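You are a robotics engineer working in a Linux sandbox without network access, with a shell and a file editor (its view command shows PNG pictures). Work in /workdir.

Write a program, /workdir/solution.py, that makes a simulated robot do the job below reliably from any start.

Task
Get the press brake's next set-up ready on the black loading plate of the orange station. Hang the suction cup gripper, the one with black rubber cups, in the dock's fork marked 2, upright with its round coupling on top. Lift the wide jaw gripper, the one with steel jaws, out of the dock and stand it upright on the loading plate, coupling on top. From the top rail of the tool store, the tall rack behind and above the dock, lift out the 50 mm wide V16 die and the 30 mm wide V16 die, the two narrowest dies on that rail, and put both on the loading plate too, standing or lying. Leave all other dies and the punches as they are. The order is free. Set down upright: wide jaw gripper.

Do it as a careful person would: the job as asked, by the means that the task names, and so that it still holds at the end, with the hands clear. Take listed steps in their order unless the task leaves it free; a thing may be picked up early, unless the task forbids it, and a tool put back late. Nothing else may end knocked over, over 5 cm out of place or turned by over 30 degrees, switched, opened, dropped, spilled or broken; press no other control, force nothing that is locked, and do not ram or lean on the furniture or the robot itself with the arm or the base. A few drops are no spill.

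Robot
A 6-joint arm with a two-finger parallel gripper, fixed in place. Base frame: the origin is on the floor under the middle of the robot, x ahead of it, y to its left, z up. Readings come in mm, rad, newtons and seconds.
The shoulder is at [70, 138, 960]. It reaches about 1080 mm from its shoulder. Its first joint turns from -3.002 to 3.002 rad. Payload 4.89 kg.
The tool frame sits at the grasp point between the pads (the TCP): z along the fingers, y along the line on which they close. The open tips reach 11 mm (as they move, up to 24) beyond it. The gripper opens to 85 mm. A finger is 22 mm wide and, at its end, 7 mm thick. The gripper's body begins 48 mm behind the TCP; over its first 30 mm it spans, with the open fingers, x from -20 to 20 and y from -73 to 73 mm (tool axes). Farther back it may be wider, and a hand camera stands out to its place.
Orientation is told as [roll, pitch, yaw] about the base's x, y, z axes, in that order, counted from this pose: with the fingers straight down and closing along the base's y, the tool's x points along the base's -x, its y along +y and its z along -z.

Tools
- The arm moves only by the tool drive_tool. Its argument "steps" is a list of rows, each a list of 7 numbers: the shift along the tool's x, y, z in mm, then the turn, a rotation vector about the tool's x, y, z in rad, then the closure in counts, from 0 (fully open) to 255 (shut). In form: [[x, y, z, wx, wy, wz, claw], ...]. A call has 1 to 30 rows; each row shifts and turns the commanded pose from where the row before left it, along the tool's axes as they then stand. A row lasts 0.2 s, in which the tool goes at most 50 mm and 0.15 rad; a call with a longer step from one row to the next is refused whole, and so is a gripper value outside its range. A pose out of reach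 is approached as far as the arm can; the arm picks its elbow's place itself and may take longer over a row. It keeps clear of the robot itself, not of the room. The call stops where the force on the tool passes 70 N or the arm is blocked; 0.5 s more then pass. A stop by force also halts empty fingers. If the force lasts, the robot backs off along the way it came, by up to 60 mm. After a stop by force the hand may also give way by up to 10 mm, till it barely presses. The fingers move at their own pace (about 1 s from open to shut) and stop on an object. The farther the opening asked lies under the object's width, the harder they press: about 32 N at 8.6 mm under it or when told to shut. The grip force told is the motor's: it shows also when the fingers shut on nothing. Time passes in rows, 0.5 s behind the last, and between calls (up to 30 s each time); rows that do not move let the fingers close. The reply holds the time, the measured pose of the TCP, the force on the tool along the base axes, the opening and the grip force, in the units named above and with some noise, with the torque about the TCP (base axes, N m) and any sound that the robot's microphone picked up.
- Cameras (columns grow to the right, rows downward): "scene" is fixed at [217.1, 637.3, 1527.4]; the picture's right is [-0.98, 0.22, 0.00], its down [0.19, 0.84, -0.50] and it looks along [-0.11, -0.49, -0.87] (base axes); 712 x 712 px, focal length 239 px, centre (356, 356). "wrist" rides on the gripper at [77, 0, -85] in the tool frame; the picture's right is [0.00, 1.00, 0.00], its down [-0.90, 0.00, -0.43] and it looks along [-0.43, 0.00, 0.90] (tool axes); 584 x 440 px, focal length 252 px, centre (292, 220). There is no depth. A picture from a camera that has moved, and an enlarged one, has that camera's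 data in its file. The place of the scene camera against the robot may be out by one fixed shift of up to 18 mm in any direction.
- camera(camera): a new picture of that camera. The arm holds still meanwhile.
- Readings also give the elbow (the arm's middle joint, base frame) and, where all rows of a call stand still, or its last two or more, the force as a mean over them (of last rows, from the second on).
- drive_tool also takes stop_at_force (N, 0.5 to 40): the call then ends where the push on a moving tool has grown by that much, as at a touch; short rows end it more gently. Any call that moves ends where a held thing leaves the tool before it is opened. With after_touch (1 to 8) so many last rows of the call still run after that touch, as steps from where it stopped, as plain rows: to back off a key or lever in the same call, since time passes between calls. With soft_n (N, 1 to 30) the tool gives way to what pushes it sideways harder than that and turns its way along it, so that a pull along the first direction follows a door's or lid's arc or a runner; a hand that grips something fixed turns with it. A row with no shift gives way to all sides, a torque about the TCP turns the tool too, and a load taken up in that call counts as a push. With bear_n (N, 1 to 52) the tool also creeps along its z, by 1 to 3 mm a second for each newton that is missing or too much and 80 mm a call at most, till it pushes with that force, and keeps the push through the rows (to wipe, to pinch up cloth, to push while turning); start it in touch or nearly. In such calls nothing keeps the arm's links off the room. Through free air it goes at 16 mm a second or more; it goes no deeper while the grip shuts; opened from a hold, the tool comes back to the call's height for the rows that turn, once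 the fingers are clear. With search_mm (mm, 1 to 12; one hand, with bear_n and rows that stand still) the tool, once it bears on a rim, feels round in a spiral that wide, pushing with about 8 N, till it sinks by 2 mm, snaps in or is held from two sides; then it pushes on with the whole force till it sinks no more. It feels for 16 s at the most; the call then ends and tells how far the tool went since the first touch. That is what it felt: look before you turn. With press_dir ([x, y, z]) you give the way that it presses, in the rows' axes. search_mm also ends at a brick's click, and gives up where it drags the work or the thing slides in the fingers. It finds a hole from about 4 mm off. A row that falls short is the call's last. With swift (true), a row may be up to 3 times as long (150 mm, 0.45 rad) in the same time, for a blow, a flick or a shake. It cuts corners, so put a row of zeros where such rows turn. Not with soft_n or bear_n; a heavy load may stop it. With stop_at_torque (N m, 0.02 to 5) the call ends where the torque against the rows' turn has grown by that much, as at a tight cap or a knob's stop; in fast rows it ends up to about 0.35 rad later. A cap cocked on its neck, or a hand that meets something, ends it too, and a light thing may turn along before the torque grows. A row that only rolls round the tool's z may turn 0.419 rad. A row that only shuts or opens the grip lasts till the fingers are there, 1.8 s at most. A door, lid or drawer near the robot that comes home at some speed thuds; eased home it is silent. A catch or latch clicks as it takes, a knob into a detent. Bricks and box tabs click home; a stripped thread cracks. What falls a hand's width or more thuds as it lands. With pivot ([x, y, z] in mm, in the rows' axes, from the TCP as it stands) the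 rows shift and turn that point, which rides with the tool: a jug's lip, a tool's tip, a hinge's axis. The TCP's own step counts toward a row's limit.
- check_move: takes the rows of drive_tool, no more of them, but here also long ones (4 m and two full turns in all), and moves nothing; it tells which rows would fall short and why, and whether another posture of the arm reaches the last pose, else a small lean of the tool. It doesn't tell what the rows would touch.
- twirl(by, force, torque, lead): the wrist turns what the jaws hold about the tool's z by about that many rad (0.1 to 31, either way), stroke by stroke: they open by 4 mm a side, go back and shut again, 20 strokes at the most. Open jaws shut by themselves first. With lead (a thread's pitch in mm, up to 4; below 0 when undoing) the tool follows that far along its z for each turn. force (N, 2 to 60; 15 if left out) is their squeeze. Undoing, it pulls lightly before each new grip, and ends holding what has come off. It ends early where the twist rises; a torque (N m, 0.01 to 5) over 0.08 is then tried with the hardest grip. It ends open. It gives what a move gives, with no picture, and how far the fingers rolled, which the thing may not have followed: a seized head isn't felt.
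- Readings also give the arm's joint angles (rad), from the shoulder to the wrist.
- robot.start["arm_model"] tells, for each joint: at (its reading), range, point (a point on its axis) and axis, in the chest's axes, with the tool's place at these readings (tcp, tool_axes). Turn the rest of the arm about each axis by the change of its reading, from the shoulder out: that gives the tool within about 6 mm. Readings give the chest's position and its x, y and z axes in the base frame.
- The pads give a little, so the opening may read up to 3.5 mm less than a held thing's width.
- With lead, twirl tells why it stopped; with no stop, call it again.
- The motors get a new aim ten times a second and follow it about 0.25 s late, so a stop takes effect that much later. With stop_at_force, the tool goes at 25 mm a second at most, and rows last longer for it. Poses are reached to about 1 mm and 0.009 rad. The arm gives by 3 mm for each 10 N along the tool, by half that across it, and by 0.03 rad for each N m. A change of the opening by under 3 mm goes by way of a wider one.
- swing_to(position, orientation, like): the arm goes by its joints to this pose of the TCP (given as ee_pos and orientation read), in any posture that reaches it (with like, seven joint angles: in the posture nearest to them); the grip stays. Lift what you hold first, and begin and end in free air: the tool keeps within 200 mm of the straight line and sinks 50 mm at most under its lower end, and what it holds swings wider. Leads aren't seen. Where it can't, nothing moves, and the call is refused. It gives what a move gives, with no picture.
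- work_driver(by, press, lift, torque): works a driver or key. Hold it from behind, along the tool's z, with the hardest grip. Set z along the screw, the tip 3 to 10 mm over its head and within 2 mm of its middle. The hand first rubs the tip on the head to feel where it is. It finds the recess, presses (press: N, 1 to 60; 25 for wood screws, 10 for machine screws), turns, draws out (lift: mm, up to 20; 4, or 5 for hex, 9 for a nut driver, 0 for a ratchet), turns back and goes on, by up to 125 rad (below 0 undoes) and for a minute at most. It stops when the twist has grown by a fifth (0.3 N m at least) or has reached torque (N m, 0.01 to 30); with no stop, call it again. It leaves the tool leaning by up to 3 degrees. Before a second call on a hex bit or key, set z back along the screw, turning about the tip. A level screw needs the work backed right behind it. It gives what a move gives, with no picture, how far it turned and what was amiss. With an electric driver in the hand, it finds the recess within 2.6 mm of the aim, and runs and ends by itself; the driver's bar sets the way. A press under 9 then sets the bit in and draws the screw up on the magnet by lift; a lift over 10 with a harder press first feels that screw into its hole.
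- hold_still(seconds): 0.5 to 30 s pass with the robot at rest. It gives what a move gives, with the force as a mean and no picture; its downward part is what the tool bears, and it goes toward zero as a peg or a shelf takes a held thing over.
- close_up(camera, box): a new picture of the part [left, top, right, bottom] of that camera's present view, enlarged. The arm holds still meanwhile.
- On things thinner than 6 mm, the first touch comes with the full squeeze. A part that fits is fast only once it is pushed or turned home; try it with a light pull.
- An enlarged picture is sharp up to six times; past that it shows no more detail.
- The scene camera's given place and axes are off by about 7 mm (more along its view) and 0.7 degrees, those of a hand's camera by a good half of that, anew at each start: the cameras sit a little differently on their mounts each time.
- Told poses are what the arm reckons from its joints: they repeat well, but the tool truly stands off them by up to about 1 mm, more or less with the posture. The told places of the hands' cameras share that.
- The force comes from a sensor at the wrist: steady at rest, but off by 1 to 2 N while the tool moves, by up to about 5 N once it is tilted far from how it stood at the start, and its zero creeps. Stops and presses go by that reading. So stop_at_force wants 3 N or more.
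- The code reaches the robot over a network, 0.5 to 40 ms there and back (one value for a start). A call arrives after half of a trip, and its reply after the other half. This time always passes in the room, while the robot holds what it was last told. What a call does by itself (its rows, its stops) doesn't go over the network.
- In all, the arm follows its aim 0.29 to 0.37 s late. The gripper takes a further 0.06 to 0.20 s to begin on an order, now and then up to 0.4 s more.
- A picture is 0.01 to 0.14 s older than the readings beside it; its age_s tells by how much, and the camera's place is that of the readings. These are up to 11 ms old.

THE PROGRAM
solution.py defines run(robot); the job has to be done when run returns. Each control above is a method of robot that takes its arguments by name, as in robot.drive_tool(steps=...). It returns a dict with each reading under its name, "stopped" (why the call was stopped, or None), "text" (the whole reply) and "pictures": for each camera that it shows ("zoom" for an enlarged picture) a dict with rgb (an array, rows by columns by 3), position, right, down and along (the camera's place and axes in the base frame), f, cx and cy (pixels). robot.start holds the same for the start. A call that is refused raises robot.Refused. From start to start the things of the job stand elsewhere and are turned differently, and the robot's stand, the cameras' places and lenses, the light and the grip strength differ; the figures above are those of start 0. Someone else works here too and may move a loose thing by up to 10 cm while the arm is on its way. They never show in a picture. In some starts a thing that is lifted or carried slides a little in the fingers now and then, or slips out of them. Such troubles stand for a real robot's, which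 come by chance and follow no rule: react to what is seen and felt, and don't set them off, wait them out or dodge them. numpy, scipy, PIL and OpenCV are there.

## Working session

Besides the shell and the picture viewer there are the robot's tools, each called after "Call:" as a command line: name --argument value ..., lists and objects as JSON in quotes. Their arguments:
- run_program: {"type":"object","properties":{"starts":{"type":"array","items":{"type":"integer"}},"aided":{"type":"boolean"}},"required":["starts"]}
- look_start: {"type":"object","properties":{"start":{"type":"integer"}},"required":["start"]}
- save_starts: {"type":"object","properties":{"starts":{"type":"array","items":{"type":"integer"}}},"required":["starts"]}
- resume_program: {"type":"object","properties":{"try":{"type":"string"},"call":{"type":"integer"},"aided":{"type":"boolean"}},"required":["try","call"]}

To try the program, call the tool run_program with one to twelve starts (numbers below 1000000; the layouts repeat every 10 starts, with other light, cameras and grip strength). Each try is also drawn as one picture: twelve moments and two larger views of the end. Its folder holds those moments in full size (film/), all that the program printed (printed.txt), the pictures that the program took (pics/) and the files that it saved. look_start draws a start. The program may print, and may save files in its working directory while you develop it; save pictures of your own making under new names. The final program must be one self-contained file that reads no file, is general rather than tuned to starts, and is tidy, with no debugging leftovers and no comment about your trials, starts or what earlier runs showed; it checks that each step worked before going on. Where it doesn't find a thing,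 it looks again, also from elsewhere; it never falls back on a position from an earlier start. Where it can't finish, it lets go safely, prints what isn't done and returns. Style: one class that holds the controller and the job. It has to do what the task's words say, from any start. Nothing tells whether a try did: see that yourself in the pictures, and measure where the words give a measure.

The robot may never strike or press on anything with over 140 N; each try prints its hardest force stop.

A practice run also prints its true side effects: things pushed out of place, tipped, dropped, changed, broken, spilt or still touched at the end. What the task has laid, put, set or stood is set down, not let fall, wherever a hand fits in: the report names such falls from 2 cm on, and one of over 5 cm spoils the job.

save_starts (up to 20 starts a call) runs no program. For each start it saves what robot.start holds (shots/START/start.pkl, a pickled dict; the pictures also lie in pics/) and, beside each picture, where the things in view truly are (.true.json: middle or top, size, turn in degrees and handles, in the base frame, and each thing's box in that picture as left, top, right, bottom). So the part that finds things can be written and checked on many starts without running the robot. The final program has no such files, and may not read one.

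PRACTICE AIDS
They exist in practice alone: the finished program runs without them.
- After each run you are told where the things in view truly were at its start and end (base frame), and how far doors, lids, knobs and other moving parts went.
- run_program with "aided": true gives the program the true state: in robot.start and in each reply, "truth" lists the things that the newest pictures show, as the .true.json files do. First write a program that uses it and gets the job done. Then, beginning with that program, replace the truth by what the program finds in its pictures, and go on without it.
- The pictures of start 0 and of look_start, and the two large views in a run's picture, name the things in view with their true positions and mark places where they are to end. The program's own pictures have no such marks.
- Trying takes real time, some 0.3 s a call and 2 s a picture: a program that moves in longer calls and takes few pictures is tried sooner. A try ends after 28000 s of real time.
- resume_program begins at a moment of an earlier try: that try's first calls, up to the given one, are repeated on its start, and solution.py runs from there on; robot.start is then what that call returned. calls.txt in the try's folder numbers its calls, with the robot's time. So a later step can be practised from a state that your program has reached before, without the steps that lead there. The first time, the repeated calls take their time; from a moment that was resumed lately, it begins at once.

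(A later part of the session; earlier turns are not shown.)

```bash
cd /workdir && wc -l solution.py dev/core.py && cat build.py && sed -n 1,330p dev/core.py
```

```text
  1038 solution.py
  1053 dev/core.py
  2091 total
import re
s=open('dev/core.py').read()
s=s.replace('''    def note(self, *what):
        pass

''','')
s=re.sub(r'(?m)^ *self\.note\(.*\n','',s)
assert 'note' not in s
open('solution.py','w').write(s)
"""Make the press brake's next set-up ready on the loading plate.

The station, the dock and the tool store form one rigid cell. The program finds it by the plate's
screws and the label of fork 2, and plans in its frame: the origin is on the floor under the middle
of the plate's loading area, y runs from the tool store to the station, z up. Every loose thing is
measured in a picture just before it is gripped. Lengths are in mm, forces in N.
"""
import cv2
import numpy as np
from scipy import ndimage
from scipy.optimize import least_squares
from scipy.spatial import cKDTree
from scipy.spatial.transform import Rotation

X, Y, Z = np.eye(3)

# The arm: first joint, link lengths, joint ranges, and the tool's axes at zero orientation.
SHOULDER = np.array([60.0, 0.0, 960.0])
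UPPER_ARM, FOREARM, SIDE_OFFSET, WRIST_LINK, HAND = 425.0, 392.0, 134.0, 100.0, 242.0
JOINT_RANGE = np.array([[-2.96, 2.96], [-1.65, 1.95], [0.04, 2.86], [-1.15, 4.76], [-2.96, 2.96], [-3.05, 3.05]])
TOOL_AT_ZERO = np.diag([-1.0, 1.0, -1.0])
FINGER_WIDTH, FINGER_THICKNESS, SHUT = 22.0, 7.0, 255

# The loading plate and the white screws in it.
PLATE_Z = 800.0
PLATE_MIDDLE, PLATE_HALF = np.array([25.0, 0.0, PLATE_Z]), 120.0
LOADING_AREA_HALF = np.array([75.0, 110.0])
FEELER_END = np.array([91.0, -15.0, PLATE_Z])  # the thickness feeler's arm runs from here to the plate's far edge
CLEAR_Z = 1050.0  # the empty hand passes over the station and the dock at this height
SCREWS = np.array([(x, y, PLATE_Z - 1) for x, y in [
    (-67.4, -105.0), (-4.2, -105.0), (58.9, -105.0), (101.0, -103.9), (144.0, -102.9),
    (-67.3, -38.9), (-4.2, -38.8), (50.9, -38.8), (88.9, -36.8), (131.0, -35.8),
    (-67.3, 24.3), (-1.3, 24.3), (55.8, 24.3), (-64.3, 67.4), (3.7, 64.3), (55.7, 64.4), (7.7, 101.4), (57.8, 101.4),
    (113.0, 29.3), (113.0, 50.3), (113.0, 71.3), (113.0, 92.4), (133.0, 29.3), (133.0, 50.3), (133.0, 71.3), (133.0, 92.4)]])

# The dock: the label of fork 2, its strokes, and a hanging gripper's flange relative to that label.
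LABEL = np.array([-306.0, -783.5, 800.0])
DIGIT_TWO = np.array([(8.5, -10.5), (3.1, -15.5), (-5.9, -14.2), (-8.0, -6.8), (-4.0, -2.3), (10.5, 12.4), (-9.0, 12.8)])
LABEL_TO_SEAT = np.array([0.0, 91.5, -10.0])
FORK_PITCH = 151.0
FINGER_ROOM = 14.0  # this far before its seat, a finger fits behind a hanging flange

# A gripper's coupling. Its place is the middle of the flange's upper face.
FLANGE_WIDTH, FLANGE_THICKNESS, FLANGE_HEIGHT = 68.0, 12.0, 122.0
FLANGE_RADIUS, BOSS_RADIUS, BOSS_HEIGHT = 33.3, 15.7, 12.0
RIM_GRIP, DEEP_GRIP = 10.0, 22.0  # how far the fingertips reach under the flange's upper face

# The suction cup gripper's bright square block, and how far it and the flange lie from the gripper's middle.
BLOCK_SIDE, BLOCK_THICKNESS, MIDDLE_TO_BLOCK, MIDDLE_TO_FLANGE = 57.0, 19.0, 16.0, 49.0

# The dies on the top rail. They stand on their shoulders, with a tang in the rail's slot.
DIE_FACE_Y, DIE_TOP_Z, DIE_SHOULDER_Z, DIE_LENGTH, DIE_THICKNESS = -1026.0, 1495.0, 1357.0, 160.0, 28.0
DIE_BALANCE_Z, DIE_WEIGHT_PER_MM, DIE_BEVEL = 1419.0, 0.314, 1.0
DIE_SECTION = (-510.0, -200.0)
RACK_FRONT_Y, FINGER_GAP, LEAST_GAP = -900.0, 18.0, 13.0

# Where the things go on the plate, and a place just off its open side.
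DIE_SPOTS = {30.0: np.array([53.0, -30.0, PLATE_Z]), 50.0: np.array([-48.0, -30.0, PLATE_Z])}
GRIPPER_SPOT = np.array([7.0, 80.0, PLATE_Z + FLANGE_HEIGHT])
PLATE_GATE = np.array([7.0, -130.0, PLATE_Z + FLANGE_HEIGHT])


class SetupJob:
    """The arm's controller, its vision and the job."""

    def __init__(self, robot):
        self.robot = robot
        self.reading = robot.start
        self.origin, self.axes = np.zeros(3), np.eye(3)  # the cell in the base frame
        self.mount = np.zeros(6)  # the wrist camera's turn and shift from its told pose
        self.aim = self.measured_pose()  # the commanded pose in the base frame
        self.claw = 0
        self.trail = []  # the poses passed since the thing in the hand was gripped
        self.sightings = []
        self.seat = None  # where a flange hangs in fork 2
        self.dock_lean = 0.0
        lens = robot.start["pictures"]["wrist"]
        position, tool = self.aim
        self.lens = lens
        self.lens_position = tool.T @ (lens["position"] - position)
        self.lens_axes = tool.T @ np.column_stack([lens["right"], lens["down"], lens["along"]])

    # ---------------------------------------------------------------- geometry

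    @staticmethod
    def turn(axis, angle):
        return Rotation.from_rotvec(axis * angle).as_matrix()

    def tool_down(self, heading, lean=0.0):
        """Fingers down and the camera's side toward heading, leaning away from it (degrees)."""
        return self.turn(Z, np.radians(heading - 180)) @ self.turn(Y, np.radians(-lean)) @ TOOL_AT_ZERO

    def tool_level(self, slant=0.0, dip=0.0):
        """Fingers toward the tool store with the camera underneath, turned left by slant and down by dip (degrees)."""
        return self.turn(X, np.radians(dip)) @ self.turn(Z, np.radians(-slant)) @ np.column_stack([-Z, X, -Y])

    @staticmethod
    def tip_reach(opening):
        """How far the fingertips stand beyond the TCP at this opening."""
        return np.sqrt(57.15 ** 2 - (opening / 2 - 5) ** 2) - 32.95

    def arm_pose(self, q):
        pitch = q[1] + q[2] - q[3]
        wrist = [UPPER_ARM * np.sin(q[1]) + FOREARM * np.sin(q[1] + q[2]) + WRIST_LINK * np.cos(pitch), SIDE_OFFSET,
                 UPPER_ARM * np.cos(q[1]) + FOREARM * np.cos(q[1] + q[2]) - WRIST_LINK * np.sin(pitch)]
        tool = Rotation.from_euler("ZYX", [q[0], pitch, np.pi / 2 - q[4]]).as_matrix() @ TOOL_AT_ZERO @ self.turn(Z, q[5])
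        return SHOULDER + self.turn(Z, q[0]) @ wrist + HAND * tool[:, 2], tool

    def arm_joints(self, position, tool):
        """The elbow-up joint angles for a pose in the base frame."""
        wrist = position - HAND * tool[:, 2] - SHOULDER
        reach = np.sqrt(max(wrist[0] ** 2 + wrist[1] ** 2 - SIDE_OFFSET ** 2, 0.0))
        pan = np.arctan2(wrist[1], wrist[0]) - np.arctan2(SIDE_OFFSET, reach)
        pitch, side, roll = Rotation.from_matrix(self.turn(Z, -pan) @ tool @ TOOL_AT_ZERO).as_euler("YXZ")
        out, up = reach - WRIST_LINK * np.cos(pitch), wrist[2] + WRIST_LINK * np.sin(pitch)
        bend = (out ** 2 + up ** 2 - UPPER_ARM ** 2 - FOREARM ** 2) / (2 * UPPER_ARM * FOREARM)
        elbow = np.arccos(np.clip(bend, -1, 1))
        lift = np.arctan2(out, up) - np.arctan2(FOREARM * np.sin(elbow), UPPER_ARM + FOREARM * np.cos(elbow))
        q = np.array([pan, lift, elbow, (lift + elbow - pitch + 1.3) % (2 * np.pi) - 1.3, np.pi / 2 - side, -roll])
        if reach == 0 or (q < JOINT_RANGE[:, 0]).any() or (q > JOINT_RANGE[:, 1]).any():
            raise RuntimeError("a pose is out of the arm's reach")
        return q

    # ---------------------------------------------------------------- motion

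    def measured_pose(self):
        turned = Rotation.from_euler("xyz", self.reading["orientation"]).as_matrix()
        return np.array(self.reading["ee_pos"], float), turned @ TOOL_AT_ZERO

    def to_base(self, position, tool):
        return self.origin + self.axes @ np.asarray(position, float), self.axes @ tool

    @property
    def position(self):
        return self.axes.T @ (self.measured_pose()[0] - self.origin)

    @property
    def tool(self):
        return self.axes.T @ self.aim[1]

    def rows(self, path):
        """The steps that lead from each pose in the base frame to the next."""
        return [[*map(float, a[1].T @ (b[0] - a[0])), *map(float, Rotation.from_matrix(a[1].T @ b[1]).as_rotvec()), self.claw]
                for a, b in zip(path, path[1:])]

    def follow(self, poses, **options):
        """Drive through poses in the base frame. Returns whether the robot stopped on the way."""
        for first in range(0, len(poses), 30):
            path = [self.aim] + poses[first:first + 30]
            self.reading = self.robot.drive_tool(steps=self.rows(path), **options)
            stopped = bool(self.reading["stopped"]) or "out of reach" in self.reading["text"]
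            if stopped:
                position, tool = self.measured_pose()
                path = path[:np.argmin([self.miss(pose) for pose in path]) + 1]
                path.append((position, path[-1][1] if self.miss((position, path[-1][1])) < 3 else tool))
            self.aim = path[-1]
            if self.trail and not self.holding:
                self.trail = []
                raise RuntimeError("the held thing slipped out of the fingers")
            if self.trail:
                self.trail += path
            if stopped:
                return True
        return False

    def glide(self, pose_at, step):
        """Follow pose_at(0..1) with a soft start and end. Returns whether the robot stopped on the way."""
        samples = [pose_at(s) for s in np.linspace(0, 1, 21)]
        length = max(max(np.linalg.norm(b[0] - a[0]), 335 * Rotation.from_matrix(a[1].T @ b[1]).magnitude())
                     for a, b in zip(samples, samples[1:])) * 20
        count = int(np.ceil(length / step)) + 3
        speed = np.minimum(1, np.minimum(np.arange(1, count + 1), np.arange(count, 0, -1)) / 3)
        return self.follow([pose_at(s) for s in np.cumsum(speed) / speed.sum()] + [pose_at(1.0)])

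    def straight_path(self, goal):
        position, tool = self.aim
        rotation = Rotation.from_matrix(tool.T @ goal[1]).as_rotvec()
        return lambda s: (position + s * (goal[0] - position), tool @ self.turn(rotation, s))

    def joint_path(self, goal):
        first, last = self.arm_joints(*self.aim), self.arm_joints(*goal)
        return lambda s: self.arm_pose(first + s * (last - first))

    def miss(self, goal):
        """How far the tool is from a pose in the base frame; 0.01 rad count as 1 mm."""
        position, tool = self.measured_pose()
        return max(np.linalg.norm(position - goal[0]), 100 * Rotation.from_matrix(tool.T @ goal[1]).magnitude())

    def move(self, position, tool=None, step=45.0, sweep=False):
        """Go through free air to a pose in the cell, in a line or by the joints, and make sure of the arrival."""
        goal = self.to_base(position, self.tool if tool is None else tool)
        path = self.joint_path if sweep else self.straight_path
        for _ in range(3):
            if self.glide(path(goal), min(step, 25.0) if self.holding else step):
                raise RuntimeError(f"a move was stopped ({self.reading['stopped'] or 'out of reach'})")
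            if self.miss(goal) > 2:
                self.rest()
            if self.miss(goal) <= 2:
                return
            reached, turned = self.measured_pose()
            self.aim = reached, goal[1] if self.miss((reached, goal[1])) < 2 else turned
        if self.miss(goal) > 4:
            raise RuntimeError("the arm fell short of a pose")

    def reaches(self, position, tool):
        """Whether the arm can go by its joints to a pose in the cell."""
        try:
            path = self.joint_path(self.to_base(position, tool))
        except RuntimeError:
            return False
        reply = self.robot.check_move(steps=self.rows([self.aim] + [path(s) for s in np.linspace(0, 1, 13)[1:]]))
        return "fall short" not in reply["text"]

    def feel(self, position, force, step=5.0):
        """Go slowly in a line to a position in the cell. Returns whether something was touched on the way."""
        goal = self.to_base(position, self.tool)
        path, count = self.straight_path(goal), int(np.linalg.norm(goal[0] - self.aim[0]) / step) + 1
        return self.follow([path(s) for s in np.linspace(0, 1, count + 1)[1:]], stop_at_force=force)

    def rest(self, rows=3):
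        self.follow([self.aim] * rows)

    def set_opening(self, opening):
        self.claw = int(np.interp(opening, [0, 8.7, 31.2, 58.5, 75.6, 85], [SHUT, 230, 160, 80, 30, 0]))
        self.trail = []
        self.rest()

    @property
    def holding(self):
        return self.claw == SHUT and self.reading["gripper_width"] > 20

    @property
    def holding_boss(self):
        """Whether a held gripper's flange has slid from the fingers, so that they have shut on its boss."""
        return self.reading["gripper_width"] < FLANGE_WIDTH - 15

    def grip(self, width):
        """Shut the fingers. Returns whether they hold something of this width."""
        self.set_opening(0)
        if width - 5 < self.reading["gripper_width"] < width + 2.5:
            self.trail = [self.aim]
        return bool(self.trail)

    def rise(self, height):
        """Go straight up to this height. Where the arm is too short for that, the hand is drawn in on the way."""
        if self.position[2] < height - 2:
            position = np.array([*self.position[:2], height])
            outward = (position - self.axes.T @ (SHOULDER - self.origin)) * [1, 1, 0]
            if np.linalg.norm(outward) > 650 and not self.reaches(position, self.tool):
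                position -= 0.12 * outward
            self.move(position)

    # ---------------------------------------------------------------- pictures

    @staticmethod
    def make_view(picture, camera):
        axes = np.column_stack([picture["right"], picture["down"], picture["along"]])
        return dict(picture, camera=camera, position=np.array(picture["position"], float), axes=axes)

    def look(self, camera="wrist"):
        return self.make_view(self.robot.camera(camera=camera)["pictures"][camera], camera)

    def close_up(self, view, pixels):
        """An enlarged picture of the part of a camera's present view that holds these pixels."""
        size = np.array(view["rgb"].shape[1::-1])
        low = np.clip(pixels.min(0), 0, size - 60)
        high = np.clip(pixels.max(0), low + 60, size)
        reply = self.robot.close_up(camera=view["camera"], box=[int(v) for v in (*low, *high)])
        return self.make_view(reply["pictures"]["zoom"], view["camera"])

    def look_at(self, middle, half):
        """An enlarged wrist picture of the box round a point of the cell."""
        position, tool = self.measured_pose()
        view = dict(self.lens, camera="wrist", position=position + tool @ self.lens_position, axes=tool @ self.lens_axes)
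        corners = np.array(np.meshgrid([-1, 1], [-1, 1], [-1, 1])).reshape(3, -1).T
        return self.close_up(view, self.project(view, middle + corners * half))

    def view_from(self, target, distance, tool):
        """Bring the wrist camera to a distance from a point of the cell, facing it. Returns whether that is in reach."""
        position = target - tool @ (self.lens_position + distance * self.lens_axes[:, 2])
        if not self.reaches(position, tool):
            return False
        self.move(position, tool, sweep=True)
        return True

    def camera_pose(self, view):
        """A picture's place and axes in the cell."""
        mount = self.mount if view["camera"] == "wrist" else np.zeros(6)
        position = view["position"] + view["axes"] @ mount[3:]
        return self.axes.T @ (position - self.origin), self.axes.T @ view["axes"] @ self.turn(mount[:3], 1.0)

    def project(self, view, points):
        position, axes = self.camera_pose(view)
        seen = (np.asarray(points, float) - position) @ axes
        return view["f"] * seen[..., :2] / np.maximum(seen[..., 2:], 1e-3) + [view["cx"], view["cy"]]

    def on_level(self, view, pixels, height):
        """Where the rays through these pixels meet a level plane."""
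        position, axes = self.camera_pose(view)
        flat = (pixels - [view["cx"], view["cy"]]) / view["f"]
        rays = flat @ axes[:, :2].T + axes[:, 2]
        return position + rays * (height - position[2]) / np.minimum(rays[..., 2:], -1e-3)

    def flatten(self, view, middle, half, pitch, axes=(X, Y)):
        """The picture as it lies on a plane of the cell, and each of its pixels' place there."""
        across, down = (np.arange(-int(h / pitch), int(h / pitch) + 1) * pitch for h in np.broadcast_to(half, 2))
        places = middle + across[None, :, None] * axes[0] + down[:, None, None] * axes[1]
        pixels = np.clip(self.project(view, places) - 0.5, -1e4, 1e4).astype(np.float32)
        image = cv2.remap(view["rgb"], pixels[..., 0], pixels[..., 1], cv2.INTER_LINEAR, borderMode=cv2.BORDER_REPLICATE)
        return image.astype(np.float32), places

    @staticmethod
    def polar(radius, pitch):
        """Distance and bearing of the cells of a square filter."""
        reach = int(radius / pitch) + 2
        y, x = np.mgrid[-reach:reach + 1, -reach:reach + 1] * pitch
        return np.hypot(x, y).astype(np.float32), np.arctan2(y, x).astype(np.float32)

    @staticmethod
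    def gradient(image):
        """The slopes of a smoothed image along its rows and columns, and their size."""
        smooth = cv2.GaussianBlur(image.astype(np.float32), (0, 0), 1.0)
        gx, gy = cv2.Sobel(smooth, -1, 1, 0) / 8, cv2.Sobel(smooth, -1, 0, 1) / 8
        return gx, gy, np.hypot(gx, gy) + 1e-6

    # ---------------------------------------------------------------- finding things

    def find_screws(self, view, middle, half, pitch, contrast):
        """The places of white rings on a dark ground at the plate's level."""
        image, places = self.flatten(view, np.array([*middle[:2], SCREWS[0, 2]]), half, pitch)
```

```bash
cd /workdir && sed -n 330,720p dev/core.py
```

```text
        image, places = self.flatten(view, np.array([*middle[:2], SCREWS[0, 2]]), half, pitch)
        white, bright = image.min(2), image.max(2)
        radius, bearing = self.polar(10.5, pitch)
        ring, ground = [], []
        for angle in np.arange(6) * np.pi / 3:
            sector = np.cos(bearing - angle) > 0.86
            for results, source, inner, outer in ((ring, white, 3.2, 6.2), (ground, bright, 8.3, 10.5)):
                weights = (sector & (radius >= inner) & (radius <= outer)).astype(np.float32)
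                results.append(cv2.filter2D(source, -1, weights / weights.sum()))
        light, dark = np.min(ring, 0), np.max(ground, 0)
        score = (light - dark) / (np.mean(ring, 0) + 20)
        found = []
        for row, column in np.argwhere((score > contrast) & (score == ndimage.maximum_filter(score, int(10 / pitch)))):
            spot = np.array([column, row], float)
            for _ in range(3):
                patch = cv2.getRectSubPix(white, radius.shape, tuple(spot))
                cover = np.clip(2 * (patch - dark[row, column]) / (light - dark)[row, column] - 0.5, 0, 1)
                cover = np.where(radius < 4.5, 1, cover) * (radius < 9)
                spot += np.array(ndimage.center_of_mass(cover))[::-1] - radius.shape[0] // 2
            found.append(places[0, 0] + pitch * np.array([*spot, 0]))
        return np.reshape(found, (-1, 3))

    def match_screws(self, found):
        """Lay the plate's screw pattern over the places found: its turn, its shift and the matched pairs, or None."""
        if len(found) < 11:
            return None
        best = (0, None, None)
        for angle in np.radians(np.arange(0, 360, 1.5)):
            shifts = (found[:, None] - SCREWS @ self.turn(Z, angle).T).reshape(-1, 3)
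            votes = cKDTree(shifts).query_ball_point(shifts, 6.0, return_length=True)
            if votes.max() > best[0]:
                best = (votes.max(), angle, shifts[votes.argmax()])
        _, angle, shift = best
        for _ in range(3):
            distance, screws = cKDTree(SCREWS @ self.turn(Z, angle).T + shift).query(found)
            near = distance < 7
            seen, known = found[near], SCREWS[screws[near]]
            spread = (known - known.mean(0)).T @ (seen - seen.mean(0))
            angle = np.arctan2(spread[0, 1] - spread[1, 0], spread[0, 0] + spread[1, 1])
            shift = seen.mean(0) - self.turn(Z, angle) @ known.mean(0)
        return (angle, shift, seen, known) if len(seen) >= 11 else None

    def adopt_plate(self, view, middle, half):
        """Search a picture for the plate and, if it is there, move the cell's frame onto it."""
        match = self.match_screws(self.find_screws(view, middle, half, 1.0, 0.15))
        if match:
            self.origin = self.origin + self.axes @ match[1]
            self.axes = self.axes @ self.turn(Z, match[0])
        return match is not None

    def search_station(self, view):
        """Enlarge the orange parts of a picture that lie within reach, till one shows the plate."""
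        red, green, blue = cv2.blur(view["rgb"], (3, 3)).astype(float).transpose(2, 0, 1)
        pixels = np.argwhere((red > 60) & (red > 1.4 * green) & (red > 1.8 * blue))[::3, ::-1] + 0.5
        places = self.on_level(view, pixels, PLATE_Z)
        places = places[np.linalg.norm(self.origin + places @ self.axes.T - SHOULDER, axis=1) < 1150]
        for _ in range(3):
            if len(places) < 20:
                break
            crowds = cKDTree(places).query_ball_point(places[::len(places) // 200 + 1], 170)
            middle = places[max(crowds, key=len)].mean(0)
            rim = middle + 400 * np.array([self.turn(Z, angle) @ X for angle in np.arange(12) * np.pi / 6])
            if self.adopt_plate(view, middle, 450) or self.adopt_plate(self.close_up(view, self.project(view, rim)), middle, 450):
                return True
            places = places[np.linalg.norm(places - middle, axis=1) > 200]
        return False

    def find_label(self, view):
        """Where the picture shows the digit 2 on the dock, or None."""
        pitch = 0.25
        image, places = self.flatten(view, LABEL, 50, pitch)
        digit = np.zeros((177, 145), np.uint8)
        strokes = np.round(DIGIT_TWO / pitch + [72, 88]).astype(np.int32)
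        cv2.polylines(digit, [strokes], False, 255, int(5.6 / pitch), cv2.LINE_AA)
        _, score, _, corner = cv2.minMaxLoc(cv2.matchTemplate(image.min(2), digit.astype(np.float32), cv2.TM_CCOEFF_NORMED))
        return places[corner[1] + 88, corner[0] + 72] if score > 0.75 else None

    def circle_score(self, view, middle, half, radius, pitch, axes):
        """For each place on a plane: how much of a circle round it runs along edges."""
        margin = int(radius / pitch) + 3
        image, places = self.flatten(view, middle, np.asarray(half) + (margin + 1e-6) * pitch, pitch, axes)
        gx, gy, slope = self.gradient(np.log(image.mean(2) + 12))
        weight = np.minimum(slope / 0.03, 1) / slope ** 2
        distance, bearing = self.polar(radius, pitch)
        ring = np.exp(-((distance - radius) / pitch) ** 2 / 2)
        ring /= ring.sum()
        score = (cv2.filter2D((gx * gx - gy * gy) * weight, -1, ring * np.cos(2 * bearing))
                 + cv2.filter2D(2 * gx * gy * weight, -1, ring * np.sin(2 * bearing)))
        return score[margin:-margin, margin:-margin], places[margin:-margin, margin:-margin]

    def match_coupling(self, view, middle, half, rises, pitch, axes):
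        """The score and the place of the best coupling near middle, at one of these rises along the third axis."""
        best, place = 0.0, None
        for rise in rises:
            boss, _ = self.circle_score(view, middle + (rise + BOSS_HEIGHT) * axes[2], half, BOSS_RADIUS, pitch, axes)
            flange, places = self.circle_score(view, middle + rise * axes[2], half, FLANGE_RADIUS, pitch, axes)
            score = (flange + boss) / 2
            if score.max() > best:
                best, place = score.max(), places[np.unravel_index(score.argmax(), score.shape)]
        return best, place

    def find_coupling(self, view, middle, half, rises=(0.0,), pitch=0.5):
        """The place of an upright gripper's coupling near middle, or None."""
        score, place = self.match_coupling(view, middle, half, rises, pitch, (X, Y, Z))
        self.note("coupling", score, place)
        return place if score > 0.48 else None

    def find_fallen_gripper(self, view):
        """The flange's middle and the heading (degrees) of the suction cup gripper if it lies on the plate, or None."""
        pitch, margin = 1.25, 48
        level = PLATE_MIDDLE + (FLANGE_WIDTH + BLOCK_SIDE) / 2 * Z
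        image, places = self.flatten(view, level, PLATE_HALF - 15 + margin * pitch, pitch)
        gx, gy, slope = self.gradient(np.log(image.min(2) + 25))
        weight = 1 / np.maximum(slope, 0.08)
        distance, bearing = self.polar(margin * pitch, pitch)
        best, found = 0.0, None
        for heading in range(0, 360, 2):
            axis = self.turn(Z, np.radians(heading)) @ X
            along, across = distance * np.cos(bearing - np.radians(heading)), distance * np.abs(np.sin(bearing - np.radians(heading)))
            rim = (np.abs(along - MIDDLE_TO_FLANGE) < FLANGE_THICKNESS / 2 - 1) & (across < 20)
            block = (np.abs(along + MIDDLE_TO_BLOCK) < BLOCK_THICKNESS / 2) & (across < BLOCK_SIDE / 2)
            kx, ky, outline = self.gradient(rim | block)
            score = (cv2.filter2D(gx * weight, -1, kx) + cv2.filter2D(gy * weight, -1, ky))[margin:-margin, margin:-margin] / outline.sum()
            if score.max() > best:
                middle = places[margin:, margin:][np.unravel_index(score.argmax(), score.shape)] - BLOCK_SIDE / 2 * Z
                best, found = score.max(), (middle + MIDDLE_TO_FLANGE * axis, heading)
        self.note("fallen", best, found)
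        return found if best > 0.55 else None

    def find_dies(self, view):
        """The left and right x of each die on the top rail, by its bright face."""
        middle = np.array([np.mean(DIE_SECTION), DIE_FACE_Y, DIE_TOP_Z])
        bands = []
        for drop in (22, 90):
            image, places = self.flatten(view, middle - drop * Z, (np.ptp(DIE_SECTION) / 2, 8), 0.25, (X, Z))
            profile = np.median(image.mean(2), axis=0)
            lit = profile > np.maximum(0.5 * ndimage.maximum_filter1d(profile, 41), 0.25 * profile.max())
            spans = [places[0, run[0], 0] for run in ndimage.find_objects(ndimage.label(lit)[0])]
            bands.append(np.array([(span[0], span[-1]) for span in spans if len(span) > 30]).reshape(-1, 2))
        dies = [(upper + lower) / 2 + [-DIE_BEVEL, DIE_BEVEL] for upper in bands[0] for lower in bands[1]
                if abs(upper[0] - lower[0]) < 2.5 and (abs(upper[1] - lower[1]) < 2.5 or min(np.ptp(upper), np.ptp(lower)) > 60)]
        self.note("dies", np.round(dies, 1).tolist())
        return dies

    def find_lying_die(self, view, width):
        """The middle and the heading (degrees) of a die that lies on the plate as a bright bar, or None."""
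        pitch = 1.5
        image, places = self.flatten(view, PLATE_MIDDLE + DIE_THICKNESS * Z, PLATE_HALF - 3, pitch)
        tone = (46 * np.log(image.min(2) + 1)).astype(np.uint8)
        bright = cv2.threshold(tone, 0, 1, cv2.THRESH_OTSU)[1].astype(np.float32)
        distance, bearing = self.polar(DIE_LENGTH / 2 + 12, pitch)
        best, found = 0.0, None
        for heading in range(0, 180, 2):
            beyond = np.maximum(np.abs(distance * np.cos(bearing - np.radians(heading))) - DIE_LENGTH / 2,
                                np.abs(distance * np.sin(bearing - np.radians(heading))) - width / 2)
            bar, rim = beyond < -1, (beyond > 1) & (beyond < 8)
            score = cv2.filter2D(bright, -1, bar / bar.sum() - rim / rim.sum(), borderType=cv2.BORDER_CONSTANT)
            if score.max() > best:
                best, found = score.max(), (places[np.unravel_index(score.argmax(), score.shape)], heading)
        self.note("lying", width, best, found)
        return found if best > 0.79 else None

    def search(self, target, half, sides, find):
        """Look down at a place from one side after the other. Returns what find makes of a picture, or None."""
        self.rise(CLEAR_Z)
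        for heading, lean in sides:
            if self.view_from(target, 300, self.tool_down(heading, lean)):
                found = find(self.look_at(target, half))
                if found is not None:
                    return found
        return None

    def note(self, *what):
        pass

    # ---------------------------------------------------------------- surveying the cell

    def locate_station(self):
        """Find the plate roughly: in the scene picture, else by looking round with the wrist camera."""
        if self.search_station(self.make_view(self.robot.start["pictures"]["scene"], "scene")):
            return
        self.rise(1230)
        joints = self.arm_joints(*self.aim)
        for roll in (0.0, 1.3, 2.6, -1.3, -2.6):
            self.move(*self.arm_pose(np.append(joints[:5], roll)), sweep=True)
            if self.search_station(self.look()):
                return
        if not self.search_station(self.look("scene")):
            raise RuntimeError("the loading plate was not found")

    def calibrate(self):
        """Fit the cell's pose and the wrist camera's mount to all landmarks seen so far."""
        origin, axes = self.origin, self.axes

        def misfit(guess):
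            self.mount, self.origin, self.axes = guess[:6], origin + guess[6:9], axes @ self.turn(Z, guess[9])
            parts = [guess[:3] / 0.007, guess[3:6] / 4, self.origin[2:]]
            for view, pixels, points, tolerance in self.sightings:
                scale = np.linalg.norm(points - self.camera_pose(view)[0], axis=1, keepdims=True) / view["f"]
                parts.append(((self.project(view, points) - pixels) * scale / tolerance).ravel())
            return np.concatenate(parts)

        fit = least_squares(misfit, np.append(self.mount, np.zeros(4)), loss="soft_l1", x_scale="jac")
        typical = np.median(np.abs(misfit(fit.x)))
        self.note("calibrated", typical, self.mount * [1e3, 1e3, 1e3, 1, 1, 1], self.origin, np.degrees(np.arctan2(self.axes[1, 0], self.axes[0, 0])))
        if typical > 3:
            raise RuntimeError("the pictures of the cell do not agree")

    def survey_plate(self):
        """Measure the plate and the wrist camera's mount from several sides."""
        self.rise(1150)
        for heading in (200, 270, 130):
            if (self.view_from(PLATE_MIDDLE, 480, self.tool_down(heading))
                    and self.adopt_plate(self.look_at(PLATE_MIDDLE, (230, 230, 0)), PLATE_MIDDLE, 280)):
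                break
        else:
            raise RuntimeError("the loading plate was not found from above")
        for heading, lean in ((120, -12), (180, 0), (280, 20), (240, -25), (320, 0), (90, 10), (200, -20)):
            if not self.view_from(PLATE_MIDDLE, 370, self.tool_down(heading, lean)):
                continue
            view = self.look_at(PLATE_MIDDLE, (135, 135, 0))
            match = self.match_screws(self.find_screws(view, PLATE_MIDDLE, 165, 0.5, 0.4))
            if match and abs(match[0]) < 0.1:
                self.sightings.append((view, self.project(view, match[2]), match[3], 0.3))
            if len(self.sightings) == 4:
                break
        if len(self.sightings) < 3:
            raise RuntimeError("too few of the plate's screws were seen")
        self.calibrate()

    def survey_dock(self):
        """Find the fork marked 2 and check that it is free."""
        self.rise(CLEAR_Z)
        labels = []
        for heading, lean in ((90, 0), (180, -22), (135, -10), (45, 0), (170, -35), (150, -35)):
            if not self.view_from(LABEL + 45 * Y, 290, self.tool_down(heading, lean)):
                continue
            view = self.look_at(LABEL + 45 * Y, (55, 95, 10))
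            place = self.find_label(view)
            if place is not None:
                labels.append((view, self.project(view, [place]), LABEL[None], 0.4))
            if len(labels) == 2:
                break
        else:
            raise RuntimeError("the fork marked 2 was not found")
        self.sightings += labels
        self.calibrate()
        view, pixels = labels[-1][:2]
        self.seat = self.on_level(view, pixels, LABEL[2])[0] + LABEL_TO_SEAT
        self.note("seat", self.seat, [self.on_level(v, p, LABEL[2])[0] for v, p, _, _ in labels])
        if self.find_coupling(view, self.seat, 20) is not None:
            raise RuntimeError("the fork marked 2 is taken")
        for self.dock_lean in (0.0, -6.0, 6.0, -12.0, 12.0):
            if all(self.reaches(self.seat - 10 * Y + rise * Z, self.tool_down(180, self.dock_lean)) for rise in (0, 100, 260)):
                return
        raise RuntimeError("the fork marked 2 is out of reach")

    # ---------------------------------------------------------------- the grippers

    def search_standing(self):
        """The coupling of a gripper that stands on the plate, or None."""
        level = PLATE_MIDDLE + FLANGE_HEIGHT * Z
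        return self.search(level, (160, 160, 0), ((240, -10), (300, -10), (200, -5)),
                           lambda view: self.find_coupling(view, level, 140, pitch=0.8))

    def search_fallen(self):
        """The flange and the heading of the suction cup gripper if it lies on the plate, or None."""
        return self.search(PLATE_MIDDLE + 60 * Z, (170, 170, 0), ((270, -5), (200, -5), (320, -5)), self.find_fallen_gripper)

    def search_hanging(self, middle, half):
        """The coupling of a gripper that hangs in the dock near middle, or None."""
        return self.search(middle, (half + 45, 75, 0), ((160, -10), (110, -5), (180, -25)),
                           lambda view: self.find_coupling(view, middle, (half, 35)))

    def over_coupling(self, place, depth):
        """The TCP's position at which the shut fingertips are this deep under a flange's upper face."""
        return place + (self.tip_reach(FLANGE_WIDTH) + abs(self.tool[2, 0]) * FINGER_WIDTH / 2 - depth) * Z

    def grip_coupling(self, place, depth, opening):
        """Look at a coupling from just above it, and grip its flange. Returns its place, or None."""
        self.set_opening(opening)
        for _ in range(3):
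            self.move(place + 60 * Z)
            seen = self.find_coupling(self.look_at(place, (50, 50, 0)), place, 15)
            if seen is None:
                return None
            place, moved = seen, np.linalg.norm(seen - place)
            if moved < 6:
                break
        self.move(place + 35 * Z)
        goal = self.over_coupling(place, depth)
        self.feel(goal, 6)
        if self.position[2] < goal[2] + 3 and self.grip(FLANGE_WIDTH):
            return place
        self.set_opening(opening)
        self.rise(place[2] + 60)
        return None

    def held_coupling(self):
        """The held flange's offset from the TCP, as the wrist camera shows it."""
        rises = np.arange(-32.0, -14.0) if self.holding_boss else np.arange(-18.0, 14.0)
        for _ in range(2):
            view = self.look_at(self.position + rises.mean() * Z, (45, 45, 12))
            place = self.find_coupling(view, self.position, 15, rises)
            if place is not None:
                self.note("held offset", place - self.position)
                return place - self.position
            self.move(self.position + 30 * Z)
        raise RuntimeError("the gripper in the hand was not seen")

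    def level_held_gripper(self):
        """Turn the hand till the held gripper hangs upright, going by the tilt of its coupling in a wrist picture."""
        view, position, tool = self.look_at(self.position, (50, 50, 20)), self.position, self.tool

        def score(turn):
            return self.match_coupling(view, position, 12, np.arange(-6.0, 16.0, 2.0), 0.7, turn)[0]

        best = np.eye(3)
        for axis, span, step in ((1, 42, 6), (0, 15, 3), (1, 12, 3)):
            best = max((self.turn(tool[:, axis], angle) @ best for angle in np.radians(np.arange(-span, span + 1, step))), key=score)
        self.note("tilt", score(best), np.degrees(Rotation.from_matrix(best).as_rotvec() @ tool).round())
        if score(best) < 0.4:
            raise RuntimeError("the gripper in the hand was not seen")
        self.move(position, best @ tool, step=10)

    def set_down(self, position):
        """Lower the held gripper till it touches twice at one height, which is expected with the TCP at this position."""
        height = self.position[2] if self.feel(position + 4 * Z, 5) else np.inf
        for _ in range(4):
            if not self.feel(position - 8 * Z, 5, step=1.0):
                raise RuntimeError("the held gripper found no support")
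            height, sunk = self.position[2], height - self.position[2]
            if sunk < 1.5:
                break
        self.note("set down", self.position - position)
        if height > position[2] + 18:
            raise RuntimeError("the held gripper met something on its way down")

    def lift_from_plate(self, heading, lean, height):
        """Grip the gripper that stands on the plate and lift it by this height. Returns whether one stood there."""
        for _ in range(3):
            place = self.search_standing()
            if place is None:
                return False
            self.move(place + 65 * Z, self.tool_down(heading, lean), sweep=True)
            if self.grip_coupling(place, DEEP_GRIP, 85) is not None:
                beside_feeler = (place - FEELER_END > -30).all()
                self.feel(self.position + max(height, 60 * beside_feeler) * Z, 35)
                if self.holding_boss:
                    raise RuntimeError("the gripper slid in the fingers")
                return True
        raise RuntimeError("the gripper on the plate could not be gripped")

    def stand_up_fallen_gripper(self):
        """Lift the fallen suction cup gripper by its flange: it swings down between the fingers, and the hand turns it the rest."""
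        found = self.search_fallen()
        if found is None:
            raise RuntimeError("the suction cup gripper was not found")
        flange, heading = found
        axis = self.turn(Z, np.radians(heading)) @ X
        tools = sorted((self.tool_down(heading), self.tool_down(heading + 180)), key=lambda tool: -tool[0, 0])
        tool = tools[0] if self.reaches(flange, tools[0]) else tools[1]
        self.set_opening(85)
        self.move(flange + 130 * Z, tool, sweep=True)
        for aside in (0, 10, -10):
            grasp = flange + aside * tool[:, 1] + (self.tip_reach(FLANGE_WIDTH) - 14) * Z
            self.feel(grasp + 55 * Z, 6)
            if not self.feel(grasp, 6) and self.grip(FLANGE_WIDTH):
                break
            self.set_opening(85)
            self.rise(grasp[2] + 55)
        else:
            raise RuntimeError("the fallen gripper could not be gripped")
        shift = np.clip(flange - 70 * axis, [-30, -60, 0], [30, 60, np.inf]) - flange
        lift = FLANGE_HEIGHT - (FLANGE_WIDTH + FLANGE_THICKNESS) / 2 + 18
        arc = [(grasp + shift * (1 - np.cos(angle)) + lift * np.sin(angle) * Z, self.turn(np.cross(Z, axis), angle ** 2 / 10) @ tool)
               for angle in np.linspace(0, np.pi / 2, 30)]
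        if self.follow([self.to_base(*pose) for pose in arc], stop_at_force=25):
            raise RuntimeError("the fallen gripper could not be lifted")
        for _ in range(2):
            self.level_held_gripper()
        self.set_down(arc[-1][0] - 16 * Z)
        self.set_opening(85)
        self.move(self.position - 70 * self.tool[:, 2], step=15)

    def shift_in_fork(self, place, goal):
        """Move a hanging gripper along its fork, holding the flange by its rim above the prongs."""
        self.move(place + 100 * Z, self.tool_down(180, self.dock_lean), sweep=True)
        place = self.grip_coupling(place, RIM_GRIP, 77)
        if place is None:
            raise RuntimeError("the hanging gripper could not be gripped")
```

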